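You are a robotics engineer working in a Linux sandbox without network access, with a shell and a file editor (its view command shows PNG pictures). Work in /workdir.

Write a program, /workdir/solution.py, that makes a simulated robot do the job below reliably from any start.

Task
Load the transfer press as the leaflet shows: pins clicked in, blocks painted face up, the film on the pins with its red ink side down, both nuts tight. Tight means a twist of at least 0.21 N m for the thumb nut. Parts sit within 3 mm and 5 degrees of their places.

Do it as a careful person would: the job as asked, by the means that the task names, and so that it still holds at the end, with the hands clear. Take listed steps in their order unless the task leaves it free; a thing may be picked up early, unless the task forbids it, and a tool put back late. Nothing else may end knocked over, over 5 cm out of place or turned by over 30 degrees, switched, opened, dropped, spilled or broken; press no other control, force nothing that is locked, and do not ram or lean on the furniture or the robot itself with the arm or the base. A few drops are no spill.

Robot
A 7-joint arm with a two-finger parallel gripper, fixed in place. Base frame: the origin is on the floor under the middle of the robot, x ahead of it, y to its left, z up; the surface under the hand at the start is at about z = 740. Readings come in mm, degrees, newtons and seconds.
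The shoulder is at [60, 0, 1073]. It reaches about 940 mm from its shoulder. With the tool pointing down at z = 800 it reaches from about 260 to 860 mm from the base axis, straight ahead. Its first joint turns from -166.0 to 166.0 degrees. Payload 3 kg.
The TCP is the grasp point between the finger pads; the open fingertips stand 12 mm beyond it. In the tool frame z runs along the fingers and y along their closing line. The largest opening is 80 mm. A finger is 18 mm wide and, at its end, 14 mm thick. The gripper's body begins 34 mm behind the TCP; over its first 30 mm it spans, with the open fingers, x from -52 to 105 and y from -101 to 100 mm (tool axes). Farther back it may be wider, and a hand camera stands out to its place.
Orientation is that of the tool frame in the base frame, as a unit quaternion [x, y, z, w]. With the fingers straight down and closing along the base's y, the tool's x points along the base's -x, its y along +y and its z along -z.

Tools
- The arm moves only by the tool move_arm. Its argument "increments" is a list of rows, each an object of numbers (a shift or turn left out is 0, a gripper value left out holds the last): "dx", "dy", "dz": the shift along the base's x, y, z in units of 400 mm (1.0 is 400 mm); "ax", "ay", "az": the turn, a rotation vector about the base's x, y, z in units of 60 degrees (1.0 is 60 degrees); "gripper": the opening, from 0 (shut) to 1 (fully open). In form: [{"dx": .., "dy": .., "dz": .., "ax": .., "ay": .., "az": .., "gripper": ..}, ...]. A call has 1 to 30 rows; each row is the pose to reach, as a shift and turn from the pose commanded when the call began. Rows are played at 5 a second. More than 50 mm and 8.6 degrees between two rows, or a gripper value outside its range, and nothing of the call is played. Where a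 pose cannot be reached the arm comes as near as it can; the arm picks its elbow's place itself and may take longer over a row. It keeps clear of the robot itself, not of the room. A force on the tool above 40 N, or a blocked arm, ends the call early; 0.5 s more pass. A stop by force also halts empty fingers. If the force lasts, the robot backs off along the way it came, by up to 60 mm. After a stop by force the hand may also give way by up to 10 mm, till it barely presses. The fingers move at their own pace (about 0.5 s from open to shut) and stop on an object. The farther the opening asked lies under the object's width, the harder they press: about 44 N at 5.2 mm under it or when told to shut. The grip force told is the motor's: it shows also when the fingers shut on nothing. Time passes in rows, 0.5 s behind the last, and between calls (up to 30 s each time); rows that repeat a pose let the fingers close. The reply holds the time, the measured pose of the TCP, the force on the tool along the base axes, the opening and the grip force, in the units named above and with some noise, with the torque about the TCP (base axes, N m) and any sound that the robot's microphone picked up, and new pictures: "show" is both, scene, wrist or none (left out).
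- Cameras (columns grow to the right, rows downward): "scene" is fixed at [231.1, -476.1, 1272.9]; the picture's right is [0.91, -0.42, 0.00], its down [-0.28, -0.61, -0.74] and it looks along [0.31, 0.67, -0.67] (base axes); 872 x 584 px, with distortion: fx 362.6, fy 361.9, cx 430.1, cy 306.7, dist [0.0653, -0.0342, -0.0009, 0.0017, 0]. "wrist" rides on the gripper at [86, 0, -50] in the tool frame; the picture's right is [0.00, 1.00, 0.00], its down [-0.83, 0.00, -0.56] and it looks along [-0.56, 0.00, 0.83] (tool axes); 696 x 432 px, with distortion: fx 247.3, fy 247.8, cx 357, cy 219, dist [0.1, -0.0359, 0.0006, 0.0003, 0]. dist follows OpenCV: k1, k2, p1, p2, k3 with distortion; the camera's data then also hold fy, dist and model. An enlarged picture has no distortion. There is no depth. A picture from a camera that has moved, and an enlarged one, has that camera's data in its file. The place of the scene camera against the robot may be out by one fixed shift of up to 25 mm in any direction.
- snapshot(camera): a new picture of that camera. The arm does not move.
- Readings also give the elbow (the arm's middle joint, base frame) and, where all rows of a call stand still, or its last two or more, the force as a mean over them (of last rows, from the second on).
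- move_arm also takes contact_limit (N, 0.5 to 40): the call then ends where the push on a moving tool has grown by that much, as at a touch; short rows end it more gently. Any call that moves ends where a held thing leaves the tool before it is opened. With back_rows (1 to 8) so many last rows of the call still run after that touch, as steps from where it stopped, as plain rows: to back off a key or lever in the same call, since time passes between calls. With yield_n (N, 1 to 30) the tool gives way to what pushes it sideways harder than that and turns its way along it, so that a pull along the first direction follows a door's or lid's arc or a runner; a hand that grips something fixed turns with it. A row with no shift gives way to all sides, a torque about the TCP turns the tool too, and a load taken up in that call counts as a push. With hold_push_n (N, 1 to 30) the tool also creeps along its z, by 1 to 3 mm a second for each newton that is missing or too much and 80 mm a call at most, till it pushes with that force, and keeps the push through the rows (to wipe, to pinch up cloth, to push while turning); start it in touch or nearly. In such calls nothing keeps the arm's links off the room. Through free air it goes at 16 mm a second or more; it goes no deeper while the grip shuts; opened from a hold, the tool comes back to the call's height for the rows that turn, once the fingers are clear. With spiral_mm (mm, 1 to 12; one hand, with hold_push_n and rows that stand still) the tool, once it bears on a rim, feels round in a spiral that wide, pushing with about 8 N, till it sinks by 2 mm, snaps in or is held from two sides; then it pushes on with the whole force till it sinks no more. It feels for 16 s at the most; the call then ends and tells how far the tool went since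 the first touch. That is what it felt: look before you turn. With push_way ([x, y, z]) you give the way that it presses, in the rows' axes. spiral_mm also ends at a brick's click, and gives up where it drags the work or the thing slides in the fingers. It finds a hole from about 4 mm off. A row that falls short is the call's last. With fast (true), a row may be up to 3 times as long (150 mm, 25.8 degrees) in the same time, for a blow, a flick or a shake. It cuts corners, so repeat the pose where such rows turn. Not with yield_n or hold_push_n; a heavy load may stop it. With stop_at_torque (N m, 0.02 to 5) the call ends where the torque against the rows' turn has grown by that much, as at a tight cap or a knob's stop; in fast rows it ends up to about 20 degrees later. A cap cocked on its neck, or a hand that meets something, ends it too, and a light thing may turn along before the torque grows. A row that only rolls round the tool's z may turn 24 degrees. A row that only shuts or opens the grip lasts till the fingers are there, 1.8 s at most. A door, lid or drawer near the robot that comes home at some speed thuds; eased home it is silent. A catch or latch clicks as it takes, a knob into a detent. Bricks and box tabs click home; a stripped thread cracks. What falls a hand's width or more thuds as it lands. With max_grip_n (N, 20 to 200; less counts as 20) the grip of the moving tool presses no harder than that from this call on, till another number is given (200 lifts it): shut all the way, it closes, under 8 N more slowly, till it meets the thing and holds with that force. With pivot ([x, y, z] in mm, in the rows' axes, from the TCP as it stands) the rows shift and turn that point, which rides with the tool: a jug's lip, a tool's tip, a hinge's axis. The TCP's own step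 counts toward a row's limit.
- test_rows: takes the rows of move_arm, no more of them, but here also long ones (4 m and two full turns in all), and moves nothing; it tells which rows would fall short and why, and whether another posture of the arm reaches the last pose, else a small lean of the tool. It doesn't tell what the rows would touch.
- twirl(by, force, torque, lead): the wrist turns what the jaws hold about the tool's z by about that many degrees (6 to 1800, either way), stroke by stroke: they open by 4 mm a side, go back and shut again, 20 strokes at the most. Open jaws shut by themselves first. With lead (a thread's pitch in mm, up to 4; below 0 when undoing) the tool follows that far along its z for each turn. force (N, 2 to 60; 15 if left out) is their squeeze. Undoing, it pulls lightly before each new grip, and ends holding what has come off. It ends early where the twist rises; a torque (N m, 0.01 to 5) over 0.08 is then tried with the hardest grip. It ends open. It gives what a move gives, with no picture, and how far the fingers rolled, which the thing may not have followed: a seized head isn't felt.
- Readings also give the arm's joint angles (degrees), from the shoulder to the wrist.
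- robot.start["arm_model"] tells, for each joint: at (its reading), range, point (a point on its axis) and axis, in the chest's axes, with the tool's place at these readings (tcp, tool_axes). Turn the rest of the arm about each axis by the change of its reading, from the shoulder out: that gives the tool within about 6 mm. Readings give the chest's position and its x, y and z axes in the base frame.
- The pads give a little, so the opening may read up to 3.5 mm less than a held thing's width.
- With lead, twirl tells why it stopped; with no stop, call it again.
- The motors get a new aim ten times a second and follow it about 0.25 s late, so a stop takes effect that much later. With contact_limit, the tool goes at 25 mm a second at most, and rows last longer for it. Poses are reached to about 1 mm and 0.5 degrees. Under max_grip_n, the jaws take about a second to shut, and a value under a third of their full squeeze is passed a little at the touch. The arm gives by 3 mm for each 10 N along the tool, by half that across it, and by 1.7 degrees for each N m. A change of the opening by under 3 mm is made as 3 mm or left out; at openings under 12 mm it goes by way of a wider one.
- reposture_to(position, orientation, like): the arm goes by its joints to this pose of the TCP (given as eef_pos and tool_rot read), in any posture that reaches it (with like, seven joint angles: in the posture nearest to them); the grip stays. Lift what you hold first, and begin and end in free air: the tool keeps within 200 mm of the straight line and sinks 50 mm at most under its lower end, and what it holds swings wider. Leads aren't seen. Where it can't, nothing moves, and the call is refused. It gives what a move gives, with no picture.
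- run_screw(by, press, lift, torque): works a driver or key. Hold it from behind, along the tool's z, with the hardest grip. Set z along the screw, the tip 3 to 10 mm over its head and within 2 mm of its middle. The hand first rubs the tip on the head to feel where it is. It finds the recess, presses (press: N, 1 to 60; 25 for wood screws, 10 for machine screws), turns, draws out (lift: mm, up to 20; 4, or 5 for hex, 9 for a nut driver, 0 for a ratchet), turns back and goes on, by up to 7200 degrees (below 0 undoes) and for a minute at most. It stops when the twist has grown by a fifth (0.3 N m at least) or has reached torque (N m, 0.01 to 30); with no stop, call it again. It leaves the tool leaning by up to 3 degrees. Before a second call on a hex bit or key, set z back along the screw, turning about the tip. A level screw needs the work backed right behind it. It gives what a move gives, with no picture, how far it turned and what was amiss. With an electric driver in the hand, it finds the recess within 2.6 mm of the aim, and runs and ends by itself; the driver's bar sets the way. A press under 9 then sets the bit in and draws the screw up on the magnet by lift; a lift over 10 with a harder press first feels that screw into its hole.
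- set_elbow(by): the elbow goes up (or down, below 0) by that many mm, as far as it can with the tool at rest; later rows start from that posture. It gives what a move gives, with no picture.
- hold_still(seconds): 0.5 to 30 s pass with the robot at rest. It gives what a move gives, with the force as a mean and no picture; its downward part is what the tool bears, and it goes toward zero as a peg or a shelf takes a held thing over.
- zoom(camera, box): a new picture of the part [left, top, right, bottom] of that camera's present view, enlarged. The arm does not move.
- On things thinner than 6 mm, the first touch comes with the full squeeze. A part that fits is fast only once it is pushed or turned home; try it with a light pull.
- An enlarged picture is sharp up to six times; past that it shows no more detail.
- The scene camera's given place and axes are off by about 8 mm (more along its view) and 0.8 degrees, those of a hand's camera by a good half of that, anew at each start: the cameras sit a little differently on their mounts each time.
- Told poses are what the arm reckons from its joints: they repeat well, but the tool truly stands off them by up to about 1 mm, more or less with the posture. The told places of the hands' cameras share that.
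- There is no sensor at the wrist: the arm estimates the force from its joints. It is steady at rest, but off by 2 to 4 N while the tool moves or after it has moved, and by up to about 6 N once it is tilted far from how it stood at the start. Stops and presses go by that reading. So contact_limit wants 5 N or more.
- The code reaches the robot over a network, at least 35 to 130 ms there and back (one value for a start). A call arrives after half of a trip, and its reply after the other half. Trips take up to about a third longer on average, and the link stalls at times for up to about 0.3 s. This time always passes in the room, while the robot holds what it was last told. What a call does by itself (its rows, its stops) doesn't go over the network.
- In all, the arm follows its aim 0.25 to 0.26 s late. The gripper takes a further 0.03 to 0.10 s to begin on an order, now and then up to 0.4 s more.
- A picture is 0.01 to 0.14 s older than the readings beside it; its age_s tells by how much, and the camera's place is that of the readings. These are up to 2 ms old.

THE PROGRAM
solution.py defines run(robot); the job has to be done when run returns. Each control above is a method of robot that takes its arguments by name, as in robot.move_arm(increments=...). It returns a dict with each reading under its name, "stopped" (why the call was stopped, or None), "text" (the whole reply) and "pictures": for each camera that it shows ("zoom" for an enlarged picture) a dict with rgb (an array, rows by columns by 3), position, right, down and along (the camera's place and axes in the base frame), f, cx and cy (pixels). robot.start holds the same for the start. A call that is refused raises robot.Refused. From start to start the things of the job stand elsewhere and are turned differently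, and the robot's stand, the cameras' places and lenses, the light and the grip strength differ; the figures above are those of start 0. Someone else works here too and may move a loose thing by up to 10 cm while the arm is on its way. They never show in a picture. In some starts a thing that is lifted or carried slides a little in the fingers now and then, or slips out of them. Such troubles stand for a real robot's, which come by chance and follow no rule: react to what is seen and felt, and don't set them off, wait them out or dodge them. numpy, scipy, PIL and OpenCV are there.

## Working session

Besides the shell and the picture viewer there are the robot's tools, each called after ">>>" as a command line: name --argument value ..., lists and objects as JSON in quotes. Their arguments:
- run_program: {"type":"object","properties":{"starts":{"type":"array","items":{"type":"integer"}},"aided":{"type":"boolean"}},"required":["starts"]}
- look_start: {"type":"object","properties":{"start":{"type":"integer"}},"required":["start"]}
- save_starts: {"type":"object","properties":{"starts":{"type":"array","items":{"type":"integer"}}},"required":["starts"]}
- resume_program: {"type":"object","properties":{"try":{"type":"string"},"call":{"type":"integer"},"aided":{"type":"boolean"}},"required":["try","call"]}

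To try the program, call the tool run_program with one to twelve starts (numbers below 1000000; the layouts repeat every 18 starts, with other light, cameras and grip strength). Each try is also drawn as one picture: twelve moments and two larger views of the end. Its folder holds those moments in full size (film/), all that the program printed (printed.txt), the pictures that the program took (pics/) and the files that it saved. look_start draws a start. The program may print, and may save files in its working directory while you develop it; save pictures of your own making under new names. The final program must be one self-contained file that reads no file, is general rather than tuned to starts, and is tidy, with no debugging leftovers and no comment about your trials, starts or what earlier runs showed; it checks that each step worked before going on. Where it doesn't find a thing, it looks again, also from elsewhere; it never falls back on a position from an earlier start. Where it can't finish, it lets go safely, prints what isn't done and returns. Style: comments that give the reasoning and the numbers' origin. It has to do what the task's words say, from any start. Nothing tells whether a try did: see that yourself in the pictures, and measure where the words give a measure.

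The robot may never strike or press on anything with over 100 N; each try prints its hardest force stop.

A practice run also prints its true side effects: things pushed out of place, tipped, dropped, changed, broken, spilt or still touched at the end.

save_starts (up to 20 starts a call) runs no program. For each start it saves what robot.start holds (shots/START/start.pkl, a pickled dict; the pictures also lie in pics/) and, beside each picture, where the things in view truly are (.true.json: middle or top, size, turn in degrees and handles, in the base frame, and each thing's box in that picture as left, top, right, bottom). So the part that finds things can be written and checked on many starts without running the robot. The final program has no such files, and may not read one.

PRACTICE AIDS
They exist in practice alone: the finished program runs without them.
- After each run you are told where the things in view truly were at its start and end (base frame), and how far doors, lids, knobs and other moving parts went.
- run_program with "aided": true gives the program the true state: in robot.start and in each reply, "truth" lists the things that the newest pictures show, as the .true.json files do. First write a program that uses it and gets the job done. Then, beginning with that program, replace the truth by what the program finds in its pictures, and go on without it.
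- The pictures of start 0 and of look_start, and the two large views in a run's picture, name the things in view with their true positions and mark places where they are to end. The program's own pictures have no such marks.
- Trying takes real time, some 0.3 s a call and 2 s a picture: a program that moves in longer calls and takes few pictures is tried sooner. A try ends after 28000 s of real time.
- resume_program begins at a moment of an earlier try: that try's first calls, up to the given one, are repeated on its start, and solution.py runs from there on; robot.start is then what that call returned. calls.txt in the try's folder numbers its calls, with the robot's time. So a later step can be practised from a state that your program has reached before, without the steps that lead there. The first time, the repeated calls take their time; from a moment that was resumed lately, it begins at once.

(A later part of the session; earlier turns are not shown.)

```bash
cd /workdir && cat src/40_arm.py src/50_bench.py
```

```text
# ---------------------------------------------------------------------------------------------
# The arm.
# ---------------------------------------------------------------------------------------------

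class Trouble(Exception):
    """A step did not go as it should; it may be tried again."""


class Kinematics:
    """The arm's joints, for telling beforehand what it reaches and where its wrist will be."""

    # The robot's own column and the plate that it stands on (base frame).
    BODY = Solids([rod(95, (BENCH_Z, 1130), 60), box((-190, 180), (-130, 225), (690, BENCH_Z))])

    def __init__(self, start):
        model = start["arm_model"]
        chest = np.array(start["chest position"])
        self.at, self.range = np.array(model["at"]), np.array(model["range"])
        self.points, self.axes = np.array(model["point"]) + chest, unit(model["axis"])
        self.tool = pose(np.array(model["tool_axes"]).T, model["tcp"] + chest)

    def forward(self, joints):
        """The tool's pose, and a point on each joint's axis with that axis."""
        t, points, axes = np.eye(4), np.empty((7, 3)), np.empty((7, 3))
        for i, change in enumerate(np.radians(joints - self.at)):
            points[i], axes[i] = t[:3, :3] @ self.points[i] + t[:3, 3], t[:3, :3] @ self.axes[i]
            rot = cv2.Rodrigues(change * self.axes[i])[0]
            t = t @ pose(rot, self.points[i] - rot @ self.points[i])
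        return t @ self.tool, points, axes

    def solve(self, target, joints):
        """Damped least squares from the given joints, 6 degrees inside the limits; or None."""
        low, high = self.range[:, 0] + 6, self.range[:, 1] - 6
        joints = np.clip(joints, low, high)
        for k in range(40):
            tool, points, axes = self.forward(joints)
            # 300 mm weigh as much as one radian.
            miss = np.r_[(target[:3, 3] - tool[:3, 3]) / 300,
                         Rotation.from_matrix(target[:3, :3] @ tool[:3, :3].T).as_rotvec()]
            if np.abs(miss).max() < 2e-3 and k > 2:
                return joints
            slopes = np.vstack([np.cross(axes, tool[:3, 3] - points).T / 300, axes.T])
            miss *= min(1, 0.5 / np.linalg.norm(miss))
            # The spare freedom keeps the elbow up and the joints off their limits.
            wish = np.clip(low + 20 - joints, 0, None) - np.clip(joints - high + 20, 0, None)
            wish[2] -= 0.5 * joints[2]
            wish = np.radians(wish) * 0.3 * (k < 20)
            for _ in range(2):
                move = wish + slopes.T @ np.linalg.solve(slopes @ slopes.T + 1e-3 * np.eye(6), miss - slopes @ wish)
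                stuck = ((joints <= low) & (move < 0)) | ((joints >= high) & (move > 0))
                if not stuck.any():
                    break
                slopes, wish = slopes * ~stuck, wish * ~stuck
            joints = np.clip(joints + np.degrees(move), low, high)
        return None

    def may_reach(self, target):
        """A quick test: the last joint's housing, 210 mm behind the TCP, is within 800 mm."""
        return np.linalg.norm(target[:3, 3] - 210 * target[:3, 2] - self.points[0]) < 800

    def natural(self, target):
        """Joints for a pose in the plain elbow-up posture, with the wrist rolled to suit; or None."""
        if not self.may_reach(target):
            return None
        wrist = target[:3, 3] - 210 * target[:3, 2]
        swivel = heading(wrist - self.points[0])
        roll = swivel - heading((swing(target[:3, 2], -Z) @ target)[:3, 0]) + 180
        middle = self.range[6].mean()
        roll = (roll - middle + 180) % 360 - 180 + middle
        return self.solve(target, np.array([swivel, 15, 0, 110, 0, 55, roll]))

    def links(self, joints):
        """The wrist's housing and the forearm."""
        _, points, axes = self.forward(joints)
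        forearm = unit(points[3] - points[4])
        return Solids([(shift(*points[4]) @ swing(Z, axes[5]), (55, 55, 85), True),
                       (shift(*points[4] + 190 * forearm) @ swing(Z, forearm), (75, 75, 150), True)])

    def ease(self, joints):
        """Degrees from the nearest joint limit."""
        return min((joints - self.range[:, 0]).min(), (self.range[:, 1] - joints).min())


class Arm:
    """Moves and pictures. Rows are laid out from the measured pose, so errors never add up."""

    def __init__(self, robot):
        self.robot = robot
        self.kinematics = Kinematics(robot.start)
        self.correction = np.eye(4)
        self.note(robot.start)

    def note(self, reply):
        self.tool = pose(Rotation.from_quat(reply["tool_rot"]).as_matrix(), reply["eef_pos"])
        self.joints = np.array(reply["joint angles"])
        self.width, self.force = reply["width"], np.array(reply["force"])
        return reply

    def rows(self, poses, opening=None):
        rows = []
        for t in poses:
            spin = Rotation.from_matrix(t[:3, :3] @ self.tool[:3, :3].T).as_rotvec(degrees=True)
            values = np.r_[(t[:3, 3] - self.tool[:3, 3]) / 400, spin / 60]
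            rows.append(dict(zip(("dx", "dy", "dz", "ax", "ay", "az"), values.tolist())))
            if opening is not None:
                rows[-1]["gripper"] = float(np.clip(opening / 80, 0, 1))
        return rows

    def follow(self, waypoints, mm=40, degrees=7.5, opening=None, **options):
        """Go through the waypoints in rows of at most that size. Returns the last reply."""
        poses = cut([self.tool, *waypoints], mm, degrees)
        while poses:
            # A call holds 30 rows, and its turn has to stay under half a circle.
            count = min(30, int(170 / degrees))
            poses[:1] = cut([self.tool, poses[0]], 48, 8.3)
            part, poses = poses[:count], poses[count:]
            reply = self.note(self.robot.move_arm(increments=self.rows(part, opening), **options))
            if reply["stopped"]:
                break
        return reply

    def go(self, waypoints, **options):
        """A move through free air: any stop, or falling short, is trouble."""
        reply = self.follow(waypoints, **options)
        # Rows count from the commanded pose, which after a push lies deeper than the hand was.
        if not reply["stopped"] and 3 < distance(self.tool, waypoints[-1]) < 20:
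            reply = self.follow(waypoints[-1:], mm=10)
        miss = untwist(inv(self.tool) @ waypoints[-1])
        if reply["stopped"] or np.linalg.norm(miss[:3]) > 5 or np.linalg.norm(miss[3:]) > 3:
            raise Trouble(f"a move ended early ({reply['stopped'] or 'out of reach'})")

    def push(self, force, rows=6, **options):
        """Bear straight down with that force for so many rows."""
        return self.note(self.robot.move_arm(increments=self.rows([self.tool] * rows), hold_push_n=force,
                                             push_way=[0, 0, -1], **options))

    def relieve(self):
        """Stop bearing down, or the hand would jump ahead when the fingers open."""
        for _ in range(3):
            if self.force[2] < 3.5:
                break
            # The arm gives by about 0.4 mm for each newton.
            self.follow([shift(z=0.35 * self.force[2]) @ self.tool] * 2, mm=5)

    def settle(self, target):
        """Come to a pose more exactly than the 1 mm and 0.5 degrees of a single move."""
        for _ in range(4):
            miss = untwist(inv(self.tool) @ target)
            if np.linalg.norm(miss[:3]) < 0.3 and np.linalg.norm(miss[3:]) < 0.15:
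                break
            self.go([target, target], mm=15, degrees=4)

    def grip(self, opening, **options):
        return self.note(self.robot.move_arm(increments=self.rows([self.tool] * 2, opening), **options))

    def view(self, picture):
        tool = View(picture).told @ inv(MOUNT)
        view = View(picture, self.correction, (fingers(self.width + 1) + fingers(self.width - 1)).moved(tool))
        view.tool = tool
        return view

    def snapshot(self):
        return self.view(self.robot.snapshot(camera="wrist")["pictures"]["wrist"])

    def zoom(self, points):
        """An enlarged picture that takes in the given points, as far as the camera sees them."""
        # A picture is older than the readings, so the arm has to have come to rest.
        self.note(self.robot.hold_still(seconds=0.5))
        lens = View(self.robot.start["pictures"]["wrist"])
        lens.camera = self.tool @ MOUNT @ self.correction
        uv = np.clip(lens.project(points), 0, lens.size)
        # Pictures are sharp up to six times.
        half = np.maximum((uv.max(0) - uv.min(0)) / 2, lens.size / 12)
        middle = np.clip((uv.max(0) + uv.min(0)) / 2, half, lens.size - half)
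        reply = self.robot.zoom(camera="wrist", box=[int(v) for v in (*middle - half, *middle + half)])
        return self.view(reply["pictures"]["zoom"])


# ---------------------------------------------------------------------------------------------
# Finding the press, which gives the frame for everything else.
# ---------------------------------------------------------------------------------------------

def patch(at, x, y=None, z=0.0):
    """Points round the rim of a rectangle +-x, +-y in the frame `at`."""
    y = x if y is None else y
    return apply(at, [(i * x, j * y, z) for i in (-1, 0, 1) for j in (-1, 0, 1)])


def spot_press(view):
    """The press's rough pose from one wide picture, with its support; the best green patch wins."""
    frame, mm = shift(400, 0, BENCH_Z + BED), 4
    image, valid, _ = view.plan(frame, (700, 1000), mm)
    red, green, blue = np.moveaxis(image + 8, 2, 0)
    # The press is the only green thing on the bench, but the leaflet has pictures of it.
    share = cv2.blur((valid & (green > 1.02 * red) & (green > 1.02 * blue)).astype(np.float32), (25, 25))
    best = (np.eye(4), 0.0)
    for _ in range(6):
        _, most, _, (u, v) = cv2.minMaxLoc(share)
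        if most < 0.3:
            break
        cv2.circle(share, (u, v), 22, 0, -1)
        place = frame @ shift(u * mm - 700, v * mm - 1000, -BED)
        # Its front faces the robot, give or take a quarter turn.
        facing = heading(place[:3, 3]) - 90
        guesses = [place @ turn(Z, facing + a) for a in range(-90, 90, 3)]
        for _, guess in search([view], PRESS, guesses, 100, 2.0, keep=2):
            best = max(best, fit([view], PRESS, guess, (5, 5, 5, 0, 0, 2), 3), key=lambda f: f[1])
    return best


def calibrate(views, press, correction):
    """Fit the press's pose and the camera's seat on the hand to several pictures at once."""
    def model(x):
        return press @ twist(x[:6]), [view.told @ correction @ twist(x[6:]) for view in views]

    # The camera's told place is off by some 5 mm and 0.5 degrees.
    x, _ = adjust(views, PRESS, model, (5, 5, 0, 0, 0, 1, 5, 5, 5, 0.5, 0.5, 0.5), 1.0)
    return press @ twist(x[:6]), correction @ twist(x[6:])


def sight_press(view, press, reach):
    """The press's pose as this one picture has it, with its support."""
    guesses = [press @ turn(Z, a) @ shift(z=z) for a in (-1, -0.5, 0, 0.5, 1) for z in range(-16, 17, 4)]
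    return max((fit([view], PRESS, guess, (5, 5, 5, 0.5, 0.5, 1), 1.5)
                for _, guess in search([view], PRESS, guesses, reach, 0.7)), key=lambda f: f[1])


def seat_from_sightings(views, sightings, press):
    """A first seat of the camera: the one that brings the single sightings together."""
    corners = patch(np.eye(4), 100, 40, BED)

    def misses(x):
        return np.concatenate([(apply(view.told @ twist(x[6:]) @ inv(view.camera) @ seen, corners)
                                - apply(press @ twist(x[:6]), corners)).ravel() for view, seen in zip(views, sightings)]
                              + [x / (10, 10, 0.03, 0.03, 0.03, 5, 5, 5, 5, 0.5, 0.5, 0.5)])

    x = least_squares(misses, np.zeros(12), loss="soft_l1").x
    return press @ shift(*x[:2]) @ turn(Z, x[5]), twist(x[6:])
```

```bash
cd /workdir && cat src/55_parts.py src/60_cell.py
```

```text
# ---------------------------------------------------------------------------------------------
# Finding the loose parts.
# ---------------------------------------------------------------------------------------------

def lowest(solids):
    return (solids.poses[:, 2, 3] - solids.extent(np.tile(Z, (len(solids.round), 1, 1)))[:, 0]).min()


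def lay(shape, at, floor):
    """The pose raised or lowered until the thing just touches the height `floor`."""
    return shift(z=floor - lowest(shape.solids.moved(at))) @ at


def tilt(at):
    return angle_between(at[:3, 2], Z)


def rests(shape, *ways):
    """Poses of a thing on a floor at z = 0; each way is a tilt and the headings to try."""
    return shape, [lay(shape, turn(Z, yaw) @ turn(Y, tip), 0) for tip, yaws in ways for yaw in yaws]


SMALL = (PIN, COLLAR, NUT)
# The ways that things lie, the usual ones first. Discs also stand on their rim or lean on a neighbour.
RESTS = [rests(COLLAR, (0, [0])), rests(NUT, (0, [0]), (180, [0])), rests(PIN, (90, range(0, 360, 5))),
         rests(NUT, (35, range(0, 360, 15))), rests(COLLAR, (90, range(0, 180, 6))),
         rests(NUT, (90, range(0, 360, 8)), (145, range(0, 360, 15))), rests(COLLAR, (35, range(0, 360, 20))),
         *(rests(shape, (0, range(0, 180, 2))) for shape in (BLOCK, PLATEN, BOARD, HOLDER))]


def floor_at(solids, point):
    """The height of the highest broad and level top under a point; 0 beyond the bench."""
    local = np.einsum("sji,sj->si", solids.poses[:, :3, :3], point - solids.poses[:, :3, 3])
    halves = solids.halves[:, :2]
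    under = (np.abs(local[:, :2]) < halves).all(1) & (halves.min(1) > 20) & (solids.poses[:, 2, 2] > 0.999)
    return round((solids.poses[under, 2, 3] + solids.halves[under, 2]).max(initial=0), 1)


def fits_in(shape, at, known):
    """Whether a thing could lie there: on a floor, and not inside anything else."""
    solids = shape.solids.moved(at)
    return abs(lowest(solids) - floor_at(known, at[:3, 3])) < 3 and solids.gaps(known).min() > -3.5


def come_to_rest(views, shape, at, blockers, reach):
    """Fit a thing that touches a floor. Within 12 degrees of lying square, it does lie square."""
    floor = lowest(shape.solids.moved(at))
    if abs(tilt(at) - 90 * round(tilt(at) / 90)) > 12:
        at = lay(shape, fit(views, shape, at, (3, 3, 0.5, 10, 10, 10), reach, blockers)[0], floor)
    square = 90 * round(tilt(at) / 90)
    if abs(tilt(at) - square) > 12:
        return fit(views, shape, at, (3, 3, 0.7, 5, 5, 5), reach / 2, blockers)
    axis = (turn(Z, heading(at[:3, 2])) @ turn(Y, square))[:3, 2]
    at = lay(shape, pose((swing(at[:3, 2], axis) @ at)[:3, :3], at[:3, 3]), floor)
    return fit(views, shape, at, (3, 3, 0.3, 0, 0, 5), reach, blockers)


def polish(views, shape, at, known):
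    """The best pose, with its support, close to a rough one."""
    mm, step = (0.3, 1.5) if shape in SMALL else (0.7, 0.5)
    found = []
    # A pin's pegs differ by 2 mm in thickness only, so it is tried both ways round.
    for flip in (0, 180) if shape is PIN else (0,):
        guesses = [about(at[:3, 3], turn(Z, flip + step * k)) @ at for k in range(-3, 4)]
        found.append(come_to_rest(views, shape, search(views, shape, guesses, 8 * mm, mm, 1)[0][1], known, 2.5 * mm))
    return max(found, key=lambda f: f[1])


Sighting = collections.namedtuple("Sighting", "support shape at")


def identify(views, place, reach, shapes, known):
    """The best Sighting of one of the shapes within `reach` of a place on a floor."""
    best = Sighting(0, None, None)
    for shape, ways in RESTS:
        if shape in shapes and best.support < 0.8:
            # A thing that lies beside a higher floor may seem to be on it, and the other way round.
            floors = {floor_at(known, p) for p in patch(shift(*place), 10)} if shape in SMALL else {BENCH_Z}
            rough = [found for floor in floors if BENCH_Z - 1 < floor < BENCH_Z + 85 for found in search(
                views, shape, [shift(*place[:2], floor) @ way for way in ways], reach,
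                0.5 if shape in SMALL else 1.2, min(len(ways), 4))]
            for _, at in sorted(rough, key=lambda f: -f[0])[:4]:
                at, score = polish(views, shape, at, known)
                if score > best.support and fits_in(shape, at, known):
                    best = Sighting(score, shape, at)
                if best.support > 0.8:
                    break
    return best


def best_views(views, points, known, count):
    """The views that show most of the points, and show them largest."""
    shares = [(view.sees(points) & ~known.hide(points, view.eye)).mean() for view in views]
    order = np.argsort([-share ** 2 * view.scale(points[0]) for share, view in zip(shares, views)])
    return [views[i] for i in order[:count] if shares[i] > 0.3]


def lumps(views, frame, half, floors, known):
    """Places in a patch where edges crowd that no known thing accounts for, the densest first."""
    found = []
    # At 1.3 mm to the pixel, this disc just takes in a nut.
    disc = cv2.getStructuringElement(cv2.MORPH_ELLIPSE, (29, 29)).astype(np.float32)
    for floor in floors:
        edges = seen = 0
        for view in views:
            image, valid, grid = view.plan(shift(z=floor + 8 - frame[2, 3]) @ frame, half, 1.3)
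            valid &= view.bare(grid, floor, known)
            # Squared, since stains and soft shadows have many faint edges.
            edges, seen = edges + np.square(edge_maps(image, valid)), seen + valid
        seen = cv2.filter2D(seen.astype(np.float32), -1, disc) + 0.3 * disc.sum()
        edges = np.array([np.maximum(cv2.filter2D(e, -1, disc), 0) / seen for e in edges])
        # Edges that run at right angles to one another count most: a mere line has none.
        density = (np.sqrt(edges * np.roll(edges, DIRECTIONS // 2, 0)) + edges / 2).mean(0)
        for v, u in np.argwhere((density == cv2.dilate(density, disc.astype(np.uint8))) & (density > 0.012)):
            around = np.s_[max(0, v - 9):v + 10, max(0, u - 9):u + 10]
            weight = np.maximum(density[around] - density[v, u] / 2, 0)
            found.append((density[v, u], np.average(grid[around].reshape(-1, 3), 0, weight.ravel())))
    return [place for _, place in sorted(found, key=lambda f: -f[0])]


def find_large(views, shape, tiles, reach, known, tries):
    """Sightings of a large thing on the bench within `reach` of the tiles' middles, the best first."""
    ways = next(ways for kind, ways in RESTS if kind is shape)
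    rough = []
    for tile in tiles:
        seeing = best_views(views, patch(shift(*tile), reach / 2, z=18), Solids(), 3)
        if seeing:
            rough += search(seeing, shape, [shift(*tile) @ way for way in ways], reach, 2.0, 4, 25, known)
    chosen = []
    for _, at in sorted(rough, key=lambda f: -f[0]):
        if len(chosen) < tries and fits_in(shape, at, known) and all(distance(at, other) > 6 for other in chosen):
            chosen.append(at)
    found = []
    for at in chosen:
        # Far-apart views disagree by a mm or two, so each one judges for itself.
        fits = [polish([view], shape, at, known) for view in best_views(views, apply(at, shape.edges[:, :3]), known, 2)]
        if fits:
            found.append(Sighting(np.mean([f[1] for f in fits]), shape, max(fits, key=lambda f: f[1])[0]))
    return sorted(found, key=lambda f: -f.support)


def blueness(view, block):
    """The colour of a block's top: above 0 for blue, far below for yellow, and white between."""
    red, _, blue = np.median(view.colours(patch(block, 14, 24, 9)), 0) + 5
    return np.log(blue / red)


# ---------------------------------------------------------------------------------------------
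# The robot at the bench: what stands where, and getting about without touching it.
# ---------------------------------------------------------------------------------------------

def hand_down(yaw, lean=0.0, roll=0.0):
    """A tool pose whose camera looks along `yaw`. Leaning raises the camera's side."""
    return turn(Z, yaw) @ turn(Y, lean) @ turn(X, roll) @ DOWN


# The arm lags and cuts corners by some mm at speed, so it crosses the bench with this much room.
ROOMY = 14


class Cell:
    def __init__(self, robot):
        self.robot, self.arm = robot, Arm(robot)
        self.press = None
        self.things = {}                     # name: (shape, pose)
        self.held = None                     # (shape, pose in the tool frame)

    def obstacles(self, without=()):
        solids = (PRESS.solids + ROOM).moved(self.press)
        for name, (shape, at) in self.things.items():
            if name not in without:
                solids += shape.solids.moved(at)
        return solids

    def posture(self, tool, obstacles, joints=None):
        """Joints for a tool pose at which wrist and forearm touch nothing; or None."""
        kinematics = self.arm.kinematics
        joints = kinematics.natural(tool) if joints is None else kinematics.solve(tool, joints)
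        if joints is None or (kinematics.links(joints).gaps(obstacles + kinematics.BODY).min() < 5
                              or PALM.moved(tool).gaps(kinematics.BODY).min() < 20):
            return None
        return joints

    def travel(self, target, opening=None):
        """Go to a pose over the lowest way that is clear, so that nothing has far to fall."""
        arm, obstacles = self.arm, self.obstacles()
        body = PALM + fingers(arm.width) + fingers(arm.width if opening is None else opening)
        if self.held:
            body += self.held[0].solids.moved(self.held[1])
        goal = self.posture(target, obstacles)
        if goal is None:
            raise Trouble("a pose is out of reach")
        # The hand turns as it would if all joints ran evenly, which is the way that they allow.
        count = max(steps_between(arm.tool, target, 30, 7), int(np.abs(goal - arm.joints).max() / 8))
        parts = np.arange(1, count + 1) / count
        turns = [arm.kinematics.forward(arm.joints + p * (goal - arm.joints))[0] for p in parts[:-1]] + [target]
        start, end = arm.tool[:3, 3], target[:3, 3]
        for height in [None, *np.arange(max(start[2], end[2]), 1200, 15)]:
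            a, b = (start, end) if height is None else (np.r_[start[:2], height], np.r_[end[:2], height])
            across = [pose(t[:3, :3], a + p * (b - a)) for t, p in zip([arm.tool] + turns, np.r_[0, parts])]
            if self.clearance(across, body, obstacles) < ROOMY:
                continue
            # Near both ends the hand may be as close to things as it is there, but no closer.
            if all(self.clearance(leg, body, obstacles) > min(3, self.clearance(leg[:1], body, obstacles) - 0.5)
                   for leg in ([arm.tool, across[0]], [target, across[-1]])) and self.reaches(across + [target], obstacles):
                if distance(arm.tool, across[0]) > 1:
                    arm.go(across[:1], mm=20)
                arm.go(across[1:], opening=opening)
                return arm.go([target], mm=20) if distance(target, across[-1]) > 1 else None
        # No straight way: rise, and let the joints find one.
        height = max(start[2], end[2], 1100)
        arm.go([pose(arm.tool[:3, :3], np.r_[start[:2], height])], opening=opening)
        self.reposture(pose(target[:3, :3], np.r_[end[:2], height]), goal)
        return arm.go([target, target])

    @staticmethod
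    def clearance(way, body, obstacles):
        return min(body.moved(t).gaps(obstacles).min() for t in way[:1] + cut(way, 12, 6))

    def reaches(self, way, obstacles):
        joints = self.arm.joints
        for t in cut([self.arm.tool] + way, 40, 15):
            joints = self.posture(t, obstacles, joints)
            if joints is None:
                return False
        return True

    def reposture(self, target, like):
        try:
            self.arm.note(self.robot.reposture_to(
                position=target[:3, 3].tolist(), like=like.tolist(),
                orientation=Rotation.from_matrix(target[:3, :3]).as_quat().tolist()))
        except self.robot.Refused as refusal:
            raise Trouble(f"the arm cannot change its posture ({refusal})")

    def lookout(self, point, away, yaw, slant=0.0):
        """A reachable pose whose camera is `away` from a point and sees it `slant` off plumb.

        The camera looks along `yaw` if it can, else as near to that as it can."""
        obstacles = self.obstacles()
        hand = PALM + fingers(80)
        choices = itertools.product((0, 40, 80, 140), range(-180, 180, 20), (0, 15, 30, 45))
        for back, off, more in sorted(choices, key=lambda c: c[0] + abs(c[1]) / 2 + 3 * c[2]):
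            # At a lean of 34 degrees the camera looks straight down; less spares the reach.
            tool = hand_down(yaw + off, 20 - slant - more)
            eye = point + (away + back) * (turn(Z, yaw + off) @ turn(Y, -slant - more))[:3, 2]
            tool[:3, 3] = eye - tool[:3, :3] @ MOUNT[:3, 3]
            if (slant + more <= 50 and self.arm.kinematics.may_reach(tool)
                    and hand.moved(tool).gaps(obstacles).min() > 20 and self.posture(tool, obstacles) is not None):
                return tool
        raise Trouble("there is no place to look from")

    def look(self, at, half, away, yaw, slant=0.0):
        """An enlarged picture of the patch +-half round the pose `at`."""
        self.travel(self.lookout(at[:3, 3], away, yaw, slant))
        return self.arm.zoom(patch(at, *half))

    @property
    def facing(self):
        return heading(self.press[:3, 1])

    def find_press(self):
        arm, start = self.arm, self.robot.start["pictures"]
        self.press, score = spot_press(arm.view(start["wrist"]))
        if score < 0.7:
            self.press, score = max((self.press, score), spot_press(View(start["scene"])), key=lambda f: f[1])
        # Failing that, look round from high above everything.
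        for yaw in (45, 0, 90, -45, -90):
            if score > 0.6:
                break
            arm.go([shift(z=1150 - arm.tool[2, 3]) @ arm.tool])
            above = turn(Z, yaw) @ shift(480, 0, 1150) @ DOWN
            self.reposture(above, arm.kinematics.natural(above))
            self.press, score = spot_press(arm.snapshot())
        if score <= 0.6:
            raise Trouble("the press is nowhere in sight")
        self.press[2, 3] = BENCH_Z
        # Until the bench has been looked over, all beside the press counts as tall as the film.
        self.things["unseen"] = (Shape([box((side * 130, side * 420), (-220, 200), (0, 160)) for side in (-1, 1)]), self.press)
        views, sightings = [], []
        # Views from several sides tell the camera's seat from the press's place; those from over
        # its two ends tell its heading from a roll of the camera.
        for x, yaw, slant in ((0, 0, 0), (70, 70, 20), (70, 0, 35), (-70, 0, 0), (-70, -70, 20), (0, -140, 0)):
            self.travel(self.lookout(apply(self.press, (x, 0, BED + 15)), 270, self.facing + yaw, slant))
            view = arm.zoom(patch(self.press, 150, 75, BED + 15))
            seen, score = sight_press(view, self.press, 15 if views else 60)
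            if score > 0.6:
                if not views:
                    self.press = pose(turn(Z, heading(seen[:3, 0]))[:3, :3], (*seen[:2, 3], BENCH_Z))
                views.append(view)
                sightings.append(seen)
        if len(views) < 3:
            raise Trouble("the press could not be made out from close by")
        self.press, arm.correction = calibrate(views, *seat_from_sightings(views, sightings, self.press))
        dbg("calibrated", untwist(self.press), untwist(arm.correction), [support([v], PRESS, self.press) for v in views])
        dbg("  per view", np.array([untwist(inv(self.press @ shift(z=BED)) @ fit([v], PRESS, self.press, (1, 1, 1, .1, .1, .1), .5)[0] @ shift(z=BED))[:3] for v in views]).ravel())
```

```bash
cd /workdir && cat src/65_finder.py src/70_grips.py
```

```text
# ---------------------------------------------------------------------------------------------
# Looking the bench over.
# ---------------------------------------------------------------------------------------------

PARTS = {"first pin": PIN, "second pin": PIN, "white block": BLOCK, "yellow block": BLOCK, "blue block": BLOCK,
         "film": FILM, "platen": PLATEN, "first collar": COLLAR, "second collar": COLLAR,
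         "first nut": NUT, "second nut": NUT}
# Patches that cover the bench round the press: middle, half sizes, and a heading of the camera
# that keeps the hand off the wall and the leaflet.
ZONES = [(-265, -115, 145, 110, 0), (-305, 135, 100, 130, 90), (-10, -135, 150, 90, 0),
         (230, -120, 150, 105, 0), (305, 90, 110, 170, 60)]
BENCH_MIDDLE, BENCH_HALF = (0, 20), (400, 235)
SURE, LIKELY = 0.78, 0.55                    # support of a thing seen beyond doubt, and of one seen well enough


class Lost(Trouble):
    """A part is not where it was seen, or no longer in the hand."""


def corners(shape, at, margin):
    points = apply(at, shape.edges[:, :3])
    return np.vstack([points + margin * way for way in (X, -X, Y, -Y, Z, -Z)])


class Finder(Cell):
    def __init__(self, robot):
        super().__init__(robot)
        self.placed = set()
        self.hues = {}                       # the blueness of each block

    def overview(self, *offsets):
        return [self.look(self.press @ shift(x, y, 8), half, 310, self.facing + yaw + offset)
                for x, y, *half, yaw in ZONES for offset in offsets]

    def survey(self):
        """Find everything on the bench; what two views of each zone leave out is sought from more sides."""
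        views = []
        for offsets in ((0, 60), (-60,), (150,)):
            views += self.overview(*offsets)
            self.find_furniture(views)
            if "film" in self.things:
                self.find_blocks(views)
                self.find_small(views, self.press @ shift(*BENCH_MIDDLE), BENCH_HALF)
            if all(name in self.things for name in PARTS):
                return
        if "unseen" in self.things:
            raise Trouble("the film is nowhere in sight")

    def sight_large(self, views, shape, count=1):
        known = self.obstacles(without=["unseen"])
        tiles = [apply(self.press, (x, y, 0)) for x in (-300, -100, 100, 300) for y in (-120, 20, 160)]
        found = []
        for sighting in find_large(views, shape, tiles, 100, known, count + 2):
            if sighting.support > LIKELY and fits_in(shape, sighting.at, known):
                found.append(sighting.at)
                known += shape.solids.moved(sighting.at)
        return found

    def find_furniture(self, views):
        for name, shape in (("platen", PLATEN), ("board", BOARD), ("holder", HOLDER)):
            for at in [] if name in self.things else self.sight_large(views, shape)[:1]:
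                self.things[name] = (shape, at)
        if "holder" in self.things and "film" not in self.things:
            self.find_film()

    def find_film(self):
        """The film stands in the holder's slot, holes down. From above, the holder's ends are unclear."""
        holder = self.things["holder"][1]
        if holder[:3, 1] @ self.press[:3, 1] < 0:
            holder = holder @ turn(Z, 180)
        upright = shift(z=67) @ turn(X, -90)
        known = self.obstacles(without=["unseen", "holder", "film"])
        for slant, yaw in ((45, 0), (35, 30), (35, -30)):
            self.travel(self.lookout(apply(holder, (0, 0, 60)), 270, heading(holder[:3, 1]) + yaw, slant))
            view = self.arm.zoom(np.vstack([patch(holder @ upright, 135, 85), patch(holder, 135, 40)]))
            guesses = [holder @ shift(x) @ upright for x in range(-32, 33, 8)]
            film, score = best_fit([view], FILM, guesses, (5, 5, 0.5, 3, 3, 2), 5, known + HOLDER.solids.moved(holder))
            dbg("film", score, rel(self, film)); keep(view, [(FILM, film)])
            if score > LIKELY:
                red, green, _ = np.median(view.colours(patch(film @ shift(y=-53), 90, 15)), 0)
                along = (inv(holder) @ film)[0, 3]
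                guesses = [holder @ shift(along + x) for x in (-6, 0, 6)]
                holder, score = best_fit([view], HOLDER, guesses, (3, 2, 0, 0, 0, 1), 3, known + FILM.solids.moved(film))
                dbg("holder", score, rel(self, holder), red, green)
                self.things.update(film=(FILM, film if red > green else film @ turn(Y, 180)), holder=(HOLDER, holder))
                self.things.pop("unseen", None)
                return

    def find_blocks(self, views):
        """At first the three blocks are told apart by their order in colour, later by the colours noted."""
        missing = [name for name, shape in PARTS.items() if shape is BLOCK and name not in self.things]
        found = self.sight_large(views, BLOCK, len(missing))[:3] if missing else []
        hues = [np.mean([blueness(view, at) for view in best_views(views, patch(at, 14, 24, 9), Solids(), 2)]) for at in found]
        dbg("hues", hues)
        if not self.hues and len(found) == 3:
            self.hues = dict(zip(("yellow block", "white block", "blue block"), sorted(hues)))
        for at, hue in zip(found, hues) if self.hues else ():
            name = min(self.hues, key=lambda name: abs(self.hues[name] - hue))
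            if name not in self.placed:
                self.things[name] = (BLOCK, at)

    def find_small(self, views, frame, half):
        """Find the pins, collars and nuts that are missing, in a patch of the views."""
        def missing():
            return [name for name, shape in PARTS.items() if shape in SMALL and name not in self.things]

        grid = apply(frame, [(x, y, 0) for x in range(-half[0], half[0], 20) for y in range(-half[1], half[1], 20)])
        tried = []
        # First what is plain to see; with that masked out, what needs a closer look; then on top of other things.
        for closer, highest in ((False, 16), (True, 16), (True, 85)):
            known = self.obstacles()
            floors = {floor for p in grid for floor in [floor_at(known, p)] if 0 <= floor - BENCH_Z <= highest}
            floors = floors if highest > 16 else {min(floors, default=BENCH_Z), max(floors, default=BENCH_Z)}
            for place in lumps(views, frame, half, floors, known)[:8] if missing() else ():
                known, shapes = self.obstacles(), {PARTS[name] for name in missing()}
                seeing = best_views(views, patch(shift(*place), 15), known, 1)
                if not shapes or not seeing or any(np.linalg.norm(place - other) < 12 for other in tried):
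                    continue
                seen = identify(seeing, place, 15, shapes if closer else shapes - {PIN}, known)
                dbg("lump", apply(inv(self.press), place), seen.support, seen.shape and sname(seen.shape))
                if closer and seen.support < SURE:
                    tried.append(place)
                    seen = self.inspect(seen.at[:3, 3] if seen.support > 0.45 else place, 15, shapes, known)
                if seen.support > (LIKELY if closer else SURE):
                    self.things[next(name for name in missing() if PARTS[name] is seen.shape)] = seen[1:]
                    tried.append(seen.at[:3, 3])

    def inspect(self, place, reach, shapes, known):
        """Look at a place from close by, and from more sides while it is not clear what lies there."""
        size = max(np.ptp(shape.edges[:, :3]) for shape in shapes) / 2 + reach + 8
        views, seen = [], Sighting(0, None, None)
        for yaw, slant in ((0, 0), (100, 25), (-100, 25)):
            try:
                views.append(self.look(shift(*place), (size, size), 100 + 1.2 * size, self.facing + yaw, slant))
            except Trouble:
                continue
            seen = identify(views, place, reach, shapes, known)
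            dbg("inspect", len(views), seen.support, seen.shape and (sname(seen.shape), rel(self, seen.at)))
            keep(views[-1], [seen[1:]] if seen.shape else [])
            # A pin's shadow has the pin's outline; only a second view shows which of them is raised.
            if seen.support > SURE or len(views) > 1 and not 0.35 < seen.support < 0.65:
                break
        return seen

    def locate(self, name, last):
        """Search for a part that has gone: round its last place, then all over the bench."""
        shape = PARTS[name]
        self.things.pop(name, None)
        frame = pose(self.press[:3, :3], (*last[:2, 3], BENCH_Z))
        for attempt in range(3):
            if attempt:
                frame, half = self.press @ shift(*BENCH_MIDDLE), BENCH_HALF
                views = self.overview(*((0, 60), (-60, 150))[attempt - 1]) + [self.look(self.press @ shift(z=BED), (150, 90), 280, self.facing)]
            else:
                half = (130, 130)
                views = [self.look(frame, half, 310, self.facing + yaw) for yaw in (0, 80)]
            if shape in SMALL:
                self.find_small(views, frame, half)
            elif shape is BLOCK:
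                self.find_blocks(views)
            else:
                self.find_furniture(views)
            if name in self.things:
                return
        raise Trouble(f"the {name} is nowhere in sight")

    def examine(self, name):
        """A part's pose from a fresh, close look."""
        if name not in self.things:
            self.locate(name, self.press)
        for _ in range(3):
            shape, at = self.things.pop(name)
            if shape is FILM:
                self.things["film"] = (shape, at)
                self.find_film()
                return self.things["film"][1]
            self.things["unseen"] = (shape, at)
            seen = self.inspect(at[:3, 3], 12, {shape}, self.obstacles(without=["unseen"]))
            del self.things["unseen"]
            if seen.support > LIKELY:
                self.things[name] = seen[1:]
                return seen.at
            self.locate(name, at)
        raise Trouble(f"the {name} cannot be made out")

    def confirm(self, name):
        """A part's pose as seen from the hand that hovers over it."""
        shape, at = self.things[name]
        view, known = self.arm.zoom(corners(shape, at, 6)), self.obstacles(without=[name])
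        guesses = [shift(x, y) @ at for x, y in ((0, 0), (1.5, 0), (-1.5, 0), (0, 1.5), (0, -1.5))]
        seen, score = best_fit([view], shape, guesses, (1.5, 1.5, 0.3, 0, 0, 2), 1.5, known)
        dbg("confirm", name, score, untwist(seen @ inv(at))[5], (seen - at)[:3, 3]); keep(view, [(shape, seen)])
        if score < 0.35:
            raise Lost(f"the {name} is no longer where it was")
        return seen


# ---------------------------------------------------------------------------------------------
# Ways to take hold of each part. Each has a cost, which says how far it is from the plain way.
# ---------------------------------------------------------------------------------------------

# `hold` is the part's pose in the tool frame once the fingers have shut on its `width`. A `rough`
# grip shifts or turns the part as it shuts, so it only serves to get it out of a tight place.
Grip = collections.namedtuple("Grip", "cost tool hold opening width rough")

# A pin has to turn by 90 degrees. Taken at these leans it goes in at -20 to -28, where the palm
# clears the studs; for that the pin has to lie on something, or the palm meets the bench.
PIN_LEANS = (70, 66, 62)


def level_grips(at, point, width, yaws, leans, slides, tips, cost=0.0, rough=False):
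    """Grips at a point with the closing line level and the fingertips no lower than `tips`."""
    for yaw, lean, slide in itertools.product(yaws, leans, slides):
        tool = pose(hand_down(yaw, lean)[:3, :3], point + slide * turn(Z, yaw)[:3, 0])
        drop = TIP * np.cos(np.radians(lean)) + 9 * abs(np.sin(np.radians(lean)))
        tool[2, 3] = max(tool[2, 3], tips + drop)
        for price, spare in ((0, 11), (4, 6.5)):
            yield Grip(cost + abs(lean) / 3 + abs(slide - slides[0]) + price, tool, inv(tool) @ at,
                       min(80, width + spare), width, rough)


def disc_grips(shape, at):
    """Grips across a collar or a nut; only one that lies flat can be taken from any side."""
    centre, width = at[:3, 3], 2 * shape.solids.halves[0, 0]
    tips = lowest(shape.solids.moved(at)) + 1.5
    if 10 < tilt(at) < 170:
        for skew, rise in itertools.product((0, 12, -12, 25, -25), (0, 5)):
            yaws = heading(at[:3, 2]) + skew + np.array([0, 180])
            yield from level_grips(at, centre, width, yaws, (0, 12, -12, 24, -24, 36, 48), (0, 4, -4), tips + rise,
                                   abs(skew) / 2 + rise, skew != 0)
    else:
        for yaw in range(0, 360, 10):
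            turned = shift(*centre) @ turn(Z, yaw) @ turn(Y, 180 * round(tilt(at) / 180))
            yield from level_grips(turned, centre, width, [yaw], (0, 15, -15, 30), (0, 4, -4), tips)


def pin_grips(at):
    centre, along, tips = at[:3, 3], heading(at[:3, 2]), at[2, 3] - 5.5
    leans = (0, 12, -12, 24, -24, 36, 48)
    yield from level_grips(at, centre, 14, (along, along + 180), leans, (0, 4, -4), tips)
    # Held towards its thin end, so that the fingertips stay above the press as it goes in.
    yield from level_grips(at, centre, 14, [along], PIN_LEANS, (11,), tips)
    # Beside the board there is room only at its ends. The pads' friction holds it there, even askew.
    for skew in (0, 8, -8, 16, -16):
        yield from level_grips(at, centre - 0.5 * at[:3, 2], 39, (along + skew + 90, along + skew - 90),
                               leans[:5], (0, 2, -2, 4, -4), tips, 10 + abs(skew), True)
    # Where the palm has no room over it, the hand stands aside and one finger sweeps it to the other.
    for skew, aside in itertools.product((0, 12, -12, 24, -24, 36, -36), (0, 10, -10, 20, -20, 25, -25)):
        middle = centre + aside * turn(Z, along + skew)[:3, 1]
        # Askew, the pin takes up more of the gap between the 18 mm wide pads.
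        width = 2 * abs(aside) + (14 + 18 * abs(np.sin(np.radians(skew)))) / np.cos(np.radians(skew))
        yield from level_grips(shift(*middle - centre) @ at, middle, width, (along + skew, along + skew + 180),
                               leans[:6], (0,), tips, 5 + abs(skew) + abs(aside) / 2, True)


def film_grips(at):
    """Grips on the faces of the film's red tab, coming in askew: the wrist cannot bend far
    enough to offer it to the press from straight ahead."""
    for side, slant in itertools.product((1, -1), range(-75, 76, 15)):
        hand = shift(80 * np.sin(np.radians(slant)), -63) @ turn(Z, slant) @ pose(np.c_[side * X, -side * Z, Y])
        yield Grip(abs(abs(slant) - 30) / 5, at @ hand, inv(hand), 22, 2, False)


def grips_for(shape, at):
    along = heading(at[:3, 0])
    if shape is FILM:
        grips = film_grips(at)
    elif shape is PLATEN:
        grips = level_grips(at, apply(at, (0, 0, 11)), 20, (along, along + 180), (0, 12, -12, 24, -24, 36, 45), (0,), at[2, 3])
    elif shape is BLOCK:
        # The fingertips stay 8 mm up its side, to end above the pocket's rim.
        grips = (grip for width, yaw in ((69.8, along), (44.8, along + 90)) for grip in level_grips(
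            at, at[:3, 3], width, (yaw, yaw + 180), (0, 12, -12, 24), (0, 5, -5, 10, -10), at[2, 3] - 1))
    else:
        grips = pin_grips(at) if shape is PIN else disc_grips(shape, at)
    return sorted(grips, key=lambda grip: grip.cost)


def exact(grip):
    return not grip.rough


def coaxial(grip):
    return exact(grip) and abs(grip.hold[2, 2]) > 0.999 and abs(grip.hold[0, 3]) < 0.1


def anyhow(grip):
    return True
```

```bash
cd /workdir && cat src/80_handling.py src/90_job.py
```

```text
# ---------------------------------------------------------------------------------------------
# Picking up and putting down.
# ---------------------------------------------------------------------------------------------

Plan = collections.namedtuple("Plan", "cost grip goal")
RELEASE = 6.5                                # the fingers open by this much to let a part go


class Stuck(Trouble):
    """No grip on a part is free."""


def near(solids, point, reach):
    gaps = solids.gaps(Solids([rod(1, (point[2] - 1, point[2] + 1), *point[:2])]))
    return Solids(itertools.compress(solids, gaps < reach))


def kind_of(grip):
    return (np.round(grip.hold, 2) + 0).tobytes()


class Handler(Finder):
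    def strain(self, tool, opening, obstacles):
        """The cost of a hand pose: tight gaps, joints near their limits; infinite if impossible."""
        kinematics = self.arm.kinematics
        if tool[2, 2] > -0.1 or not kinematics.may_reach(tool):
            return np.inf
        hand = fingers(opening) + PALM
        # The floor under the fingertips is known well, so their margin is judged 3 mm higher up.
        wanted = np.r_[[1, 1, 2] * 2, [4] * len(PALM.round)]
        spare = np.inf
        for rise in (0, 3, 15, 30):
            gaps = hand.moved(shift(z=rise) @ tool).gaps(obstacles) - wanted
            if gaps.min() < 0:
                return np.inf
            if rise == 3:
                spare = min(gaps[:6].min(), gaps[6:].min() / 2)
        joints = self.posture(tool, obstacles)
        if joints is None or self.posture(shift(z=45) @ tool, obstacles, joints) is None:
            return np.inf
        return 5 * max(0, 3 - spare) + max(0, 25 - kinematics.ease(joints)) / 2 + abs(joints[6] + 45) / 60

    def plan(self, name, goals, suits, without=None):
        """The cheapest suitable grip on a part that serves one of the (cost, pose) goals; or None."""
        shape, at = self.things[name]
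        others = self.obstacles(without=[name, without])
        here = near(others, at[:3, 3], 450) + shape.solids.moved(at)
        served, best = {}, Plan(np.inf, None, None)
        for grip in filter(suits, grips_for(shape, at)) if goals else ():
            if grip.cost + served.get(kind_of(grip), (0,))[0] >= best.cost:
                continue
            cost = grip.cost + self.strain(grip.tool, grip.opening, here)
            if cost < best.cost:
                if kind_of(grip) not in served:
                    served[kind_of(grip)] = self.serve(grip, goals, others)
                price, goal = served[kind_of(grip)]
                if cost + price < best.cost:
                    best = Plan(cost + price, grip, goal)
        return best if best.grip else None

    def serve(self, grip, goals, obstacles):
        """The cheapest goal for a part in this grip, with its cost."""
        best = (np.inf, None)
        for cost, goal in sorted(goals, key=lambda g: g[0]):
            if cost < best[0]:
                cost += self.strain(goal @ inv(grip.hold), grip.opening if grip.rough else grip.width + RELEASE, obstacles)
                best = min(best, (cost, goal), key=lambda g: g[0])
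        return best

    def perches(self, name, goals):
        """Ways to lay a pin on a front corner of the press, from where it can be taken for the goals."""
        others, lying = self.obstacles(without=[name]), lay(PIN, turn(Y, 90), 0)
        useful = [(grip.cost + self.serve(grip, goals, others)[0], grip) for grip in grips_for(PIN, lying)
                  if exact(grip) and grip.opening > 24 and grip.cost >= min(PIN_LEANS) / 3 and grip.hold[0, 2] < -0.3]
        perches = []
        for side, (x, y), yaw in itertools.product((1, -1), ((119, -43), (123, -47)), range(0, 360, 10)):
            perch = self.press @ shift(side * x, y, BED) @ turn(Z, yaw) @ lying
            if PIN.solids.moved(shift(z=3) @ perch).gaps(others).min() > 2.9:
                perches += [(cost + self.strain(perch @ inv(grip.hold), grip.opening, others), perch)
                            for cost, grip in useful if cost < np.inf]
        return list({perch.tobytes(): (cost, perch) for cost, perch in sorted(perches, key=lambda p: -p[0]) if cost < np.inf}.values())

    def parks(self, name, shun=None):
        """Ways to lay a part on the roomiest places of the bench's front strip, not near `shun`."""
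        shape, at = self.things.get(name) or (self.held[0], self.arm.tool)
        spots = [self.press @ shift(x, y) for x in range(-360, 370, 15) for y in (-170, -155, -140, -125, -110)]
        columns = Solids(rod(1, (BENCH_Z + 1, BENCH_Z + 220), *spot[:2, 3]) for spot in spots)
        others = Solids(solid for solid in self.obstacles(without=[name]) if solid[0][2, 3] > BENCH_Z)
        room = columns.gaps(others) - {PIN: 20, BLOCK: 41}.get(shape, 16)
        merit = np.minimum(room, 40) - [distance(spot, at) / 30 + 100 * (shun is not None and distance(spot, shun) < 90)
                                        for spot in spots]
        chosen = []
        for i in np.argsort(-merit):
            if room[i] > 3 and len(chosen) < 3 and all(distance(spots[i], spots[k]) > 60 for k in chosen):
                chosen.append(i)
        # A disc that is let go within 35 degrees of flat falls flat.
        tips = {PIN: (90,), BLOCK: (0,)}.get(shape, (0, 12, -12, 24, -24, 35, -35))
        flips = (0, 180) if shape is COLLAR or shape is NUT and at[2, 2] < -0.5 and not self.held else (0,)
        return [(merit[chosen[0]] - merit[i] + abs(tip - tips[0]) / 2,
                 lay(shape, spots[i] @ turn(Z, yaw) @ turn(Y, tip + flip), BENCH_Z))
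                for i, yaw, tip, flip in itertools.product(chosen, range(0, 360, 30), tips, flips)]

    def next_move(self, name, goals, suits):
        """What to move next, and how, to bring a part nearer to its goals; and whether that reaches one."""
        shape, at = self.things[name]
        plan = self.plan(name, goals, suits)
        if plan:
            return name, plan, True
        if shape is PIN:
            plan = self.plan(name, self.perches(name, goals), exact)
        if shape not in (FILM, PLATEN):
            goals, suits = self.parks(name), anyhow
            plan = plan or self.plan(name, goals, suits)
        if plan:
            return name, plan, False
        neighbours = [other for other in self.things if PARTS.get(other) in (*SMALL, BLOCK)
                      and other != name and other not in self.placed and distance(self.things[other][1], at) < 130]
        for other in sorted(neighbours, key=lambda other: distance(self.things[other][1], at)):
            if self.plan(name, goals, suits, without=other):
                plan = self.plan(other, self.parks(other, shun=at), anyhow)
                if plan:
                    return other, plan, False
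        raise Stuck(f"there is no way to take hold of the {name}")

    def fetch(self, name, goals, suits=exact):
        """Get a part into the hand for one of the goals; it or a neighbour may have to be shifted first."""
        for _ in range(6):
            self.examine(name)
            moved, plan, final = self.next_move(name, goals, suits)
            if moved != name:
                self.examine(moved)
                moved, plan, final = self.next_move(name, goals, suits)
            self.pick(moved, plan.grip)
            if final:
                return plan
            self.put_down(moved, plan)
        raise Trouble(f"the {name} will not lie as it is needed")

    def pick(self, name, grip):
        arm, (shape, at) = self.arm, self.things[name]
        dbg("pick", name, rel(self, at), "tool", rel(self, grip.tool), "cost", grip.cost, "open", grip.opening)
        self.travel(shift(z=30) @ grip.tool, grip.opening)
        seen = self.confirm(name)
        tool = seen @ inv(at) @ grip.tool
        arm.go([shift(z=20) @ tool], mm=10)
        arm.settle(shift(z=20) @ tool)
        if self.lower(tool, 0, 8) > 1.5:
            arm.follow([shift(z=30) @ arm.tool], mm=10)
            raise Lost(f"the fingers met something on the way to the {name}")
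        hold = inv(arm.tool) @ tool @ grip.hold
        hold[1, 3] = grip.hold[1, 3]
        show(self, "grip", arm.grip(0))
        # The pads give by up to 3.5 mm.
        if not max(0.3, grip.width - 4) < arm.width < grip.width + 2:
            arm.grip(grip.opening)
            arm.follow([shift(z=30) @ arm.tool], mm=10)
            raise Lost(f"the fingers did not shut on the {name}")
        self.held, self.grip_width = (shape, hold), arm.width
        del self.things[name]
        way = -30 * at[:3, 1] if shape is FILM else 15 * Z
        reply = arm.follow([shift(*way) @ arm.tool], mm=4, contact_limit=15)
        show(self, "lift", reply)
        self.feel(name)

    def feel(self, name):
        if self.arm.width < max(0.2, self.grip_width - 3):
            self.held = None
            raise Lost(f"the {name} slipped out of the fingers")

    def lower(self, target, beyond, limit=6, mm=2):
        """Down to a pose and `beyond`, till something is touched. Returns the height left over."""
        reply = self.arm.follow([shift(z=-beyond) @ target], mm=mm, contact_limit=limit)
        show(self, "lower", reply)
        return self.arm.tool[2, 3] - target[2, 3]

    def see_held(self, name, also=()):
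        """Measure how the part sits in the fingers now. Returns the picture, which shows `also` too."""
        arm, (shape, hold) = self.arm, self.held
        corners = np.vstack([apply(arm.tool @ hold, shape.edges[:, :3]), *also])
        view = arm.zoom(np.vstack([corners + 6 * d for d in (X, -X, Y, -Y, Z, -Z)]))
        self.feel(name)
        # Between flat pads a part can only slide and turn in their plane.
        found = []
        for slide in [(0, 0, 0), *itertools.product((-5, 0, 5), (-5, 0, 5), (-10, 0, 10))]:
            guess = view.tool @ twist((slide[0], 0, slide[1], 0, slide[2], 0)) @ hold
            found.append(fit([view], shape, guess, (2, 0.4, 2, 0.7, 4, 0.7), 2.0, self.obstacles(), view.tool))
            if found[0][1] > 0.7:
                break
        at, score = max(found, key=lambda f: f[1])
        dbg("held", name, score, len(found), untwist(inv(view.tool) @ at @ inv(hold))[3:], (inv(view.tool) @ at - hold)[:3, 3])
        keep(view, [(shape, at), (PRESS, self.press, (0, 255, 0), self.obstacles() + shape.solids.moved(at))])
        if score > 0.4:
            self.held = (shape, inv(view.tool) @ at)
        return view

    def bring_over(self, name, plan, height, marks=()):
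        """Hold the part `height` above its goal, true to the press as seen beside it. Returns the tool's goal."""
        arm, goal = self.arm, plan.goal
        self.travel(shift(z=height) @ goal @ inv(self.held[1]))
        view = self.see_held(name, marks)
        shape, hold = self.held
        if len(marks):
            loose = Solids(s for shape, at in self.things.values() for s in shape.solids.moved(at))
            seen, score = fit([view], PRESS, self.press, (0.7, 0.7, 0.3, 0, 0, 0), 1.5, loose + shape.solids.moved(view.tool @ hold))
            dbg("press seen", score, untwist(inv(self.press) @ seen)[:3])
            if score > 0.5 and distance(seen, self.press) < 2.5:
                goal = seen @ inv(self.press) @ goal
        tool = goal @ inv(hold)
        arm.settle(shift(z=height) @ tool)
        self.feel(name)
        return tool

    def let_go(self, name, plan):
        arm, (shape, hold) = self.arm, self.held
        arm.relieve()
        self.things[name], self.held = (shape, plan.goal), None
        arm.grip(min(80, plan.grip.width + RELEASE))
        arm.go([shift(z=30) @ arm.tool], mm=8)

    def put_down(self, name, plan):
        dbg("put down", name, rel(self, plan.goal), "tool", rel(self, plan.goal @ inv(plan.grip.hold)), plan.cost)
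        tool = self.bring_over(name, plan, 12)
        self.lower(tool, 2, 5, 1)
        self.let_go(name, plan)


# ---------------------------------------------------------------------------------------------
# The steps of the leaflet.
# ---------------------------------------------------------------------------------------------

BLOCK_TOP = BED + 18                         # the pins' shoulders end at the same height
FILM_TOP = BLOCK_TOP + 2
PLATEN_TOP = FILM_TOP + 17.5
COLLAR_TOP = PLATEN_TOP + 10


class Loader(Handler):
    def round_goals(self, x, y, z):
        return [(0, self.press @ shift(x, y, z) @ turn(Z, yaw)) for yaw in range(0, 360, 6)]

    def load_pin(self, name, hole):
        arm = self.arm
        plan = self.fetch(name, self.round_goals(*hole, BED + 9))
        tool = self.bring_over(name, plan, 16, [patch(self.press @ shift(*hole, BED), 20)])
        dbg("left", self.lower(tool, 2, 6, 1))
        for force in (16, 22, 30):
            reply = arm.push(force)
            show(self, "push", reply)
            dbg("left", arm.tool[2, 3] - tool[2, 3])
            if "snap" in reply["text"]:
                break
        self.let_go(name, plan)

    def load_block(self, name):
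        seat = self.press @ shift(POCKET_X[name], POCKET_Y, BED + 9)
        plan = self.fetch(name, [(0, seat), (0, seat @ turn(Z, 180))])
        tool = self.bring_over(name, plan, 20, [patch(seat, 30, 42, -4)])
        dbg("left", self.lower(tool, 2, 6, 1.5))
        self.let_go(name, plan)

    def load_film(self, name):
        arm = self.arm
        hinge = self.press @ shift(0, PIN_HOLES[0][1], BLOCK_TOP + 8)
        plan = self.fetch(name, [(angle, hinge @ turn(X, -angle) @ shift(y=-FILM_HOLE_Y)) for angle in (18, 24, 30, 36)])
        dbg("film plan", rel(self, plan.goal), rel(self, plan.goal @ inv(plan.grip.hold)))
        tool = plan.goal @ inv(self.held[1])
        self.travel(shift(z=20) @ tool)
        arm.settle(shift(z=8) @ tool)
        self.lower(tool, 0, 6, 1)
        arm.snapshot()
        self.held = None
        for opening in (14, 24, 36, 48, 60, 70, 80):
            show(self, "open", arm.grip(opening))
        arm.snapshot()
        arm.go([arm.tool @ shift(z=-40)], mm=5)
        self.things[name] = (FILM, self.press @ shift(0, -15, FILM_TOP - 1))

    def load_platen(self, name):
        seat = self.press @ shift(0, POCKET_Y, FILM_TOP + 21)
        plan = self.fetch(name, [(0, seat), (0, seat @ turn(Z, 180))])
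        tool = self.bring_over(name, plan, STUD_TOP - FILM_TOP + 8, [patch(seat, 125, 10, 10)])
        dbg("left", self.lower(tool, 3, 7, 2))
        self.let_go(name, plan)

    def load_collar(self, name, stud):
        plan = self.fetch(name, self.round_goals(*stud, PLATEN_TOP + 5))
        tool = self.bring_over(name, plan, STUD_TOP - PLATEN_TOP + 8, [patch(self.press @ shift(*stud, STUD_TOP - 8), 20)])
        dbg("left", self.lower(tool, 3, 6, 1.5))
        self.let_go(name, plan)

    def load_nut(self, name, stud):
        arm = self.arm
        plan = self.fetch(name, self.round_goals(*stud, STUD_TOP + 8))
        tool = self.bring_over(name, plan, 8, [patch(self.press @ shift(*stud, STUD_TOP - 8), 20)])
        dbg("left", self.lower(tool, 12, 5, 1))
        for _ in range(4):
            reply = arm.note(self.robot.twirl(by=1500, force=20, torque=0.3, lead=1.25))
            show(self, "twirl", reply)
            if reply["stopped"]:
                break
        self.let_go(name, plan)
```

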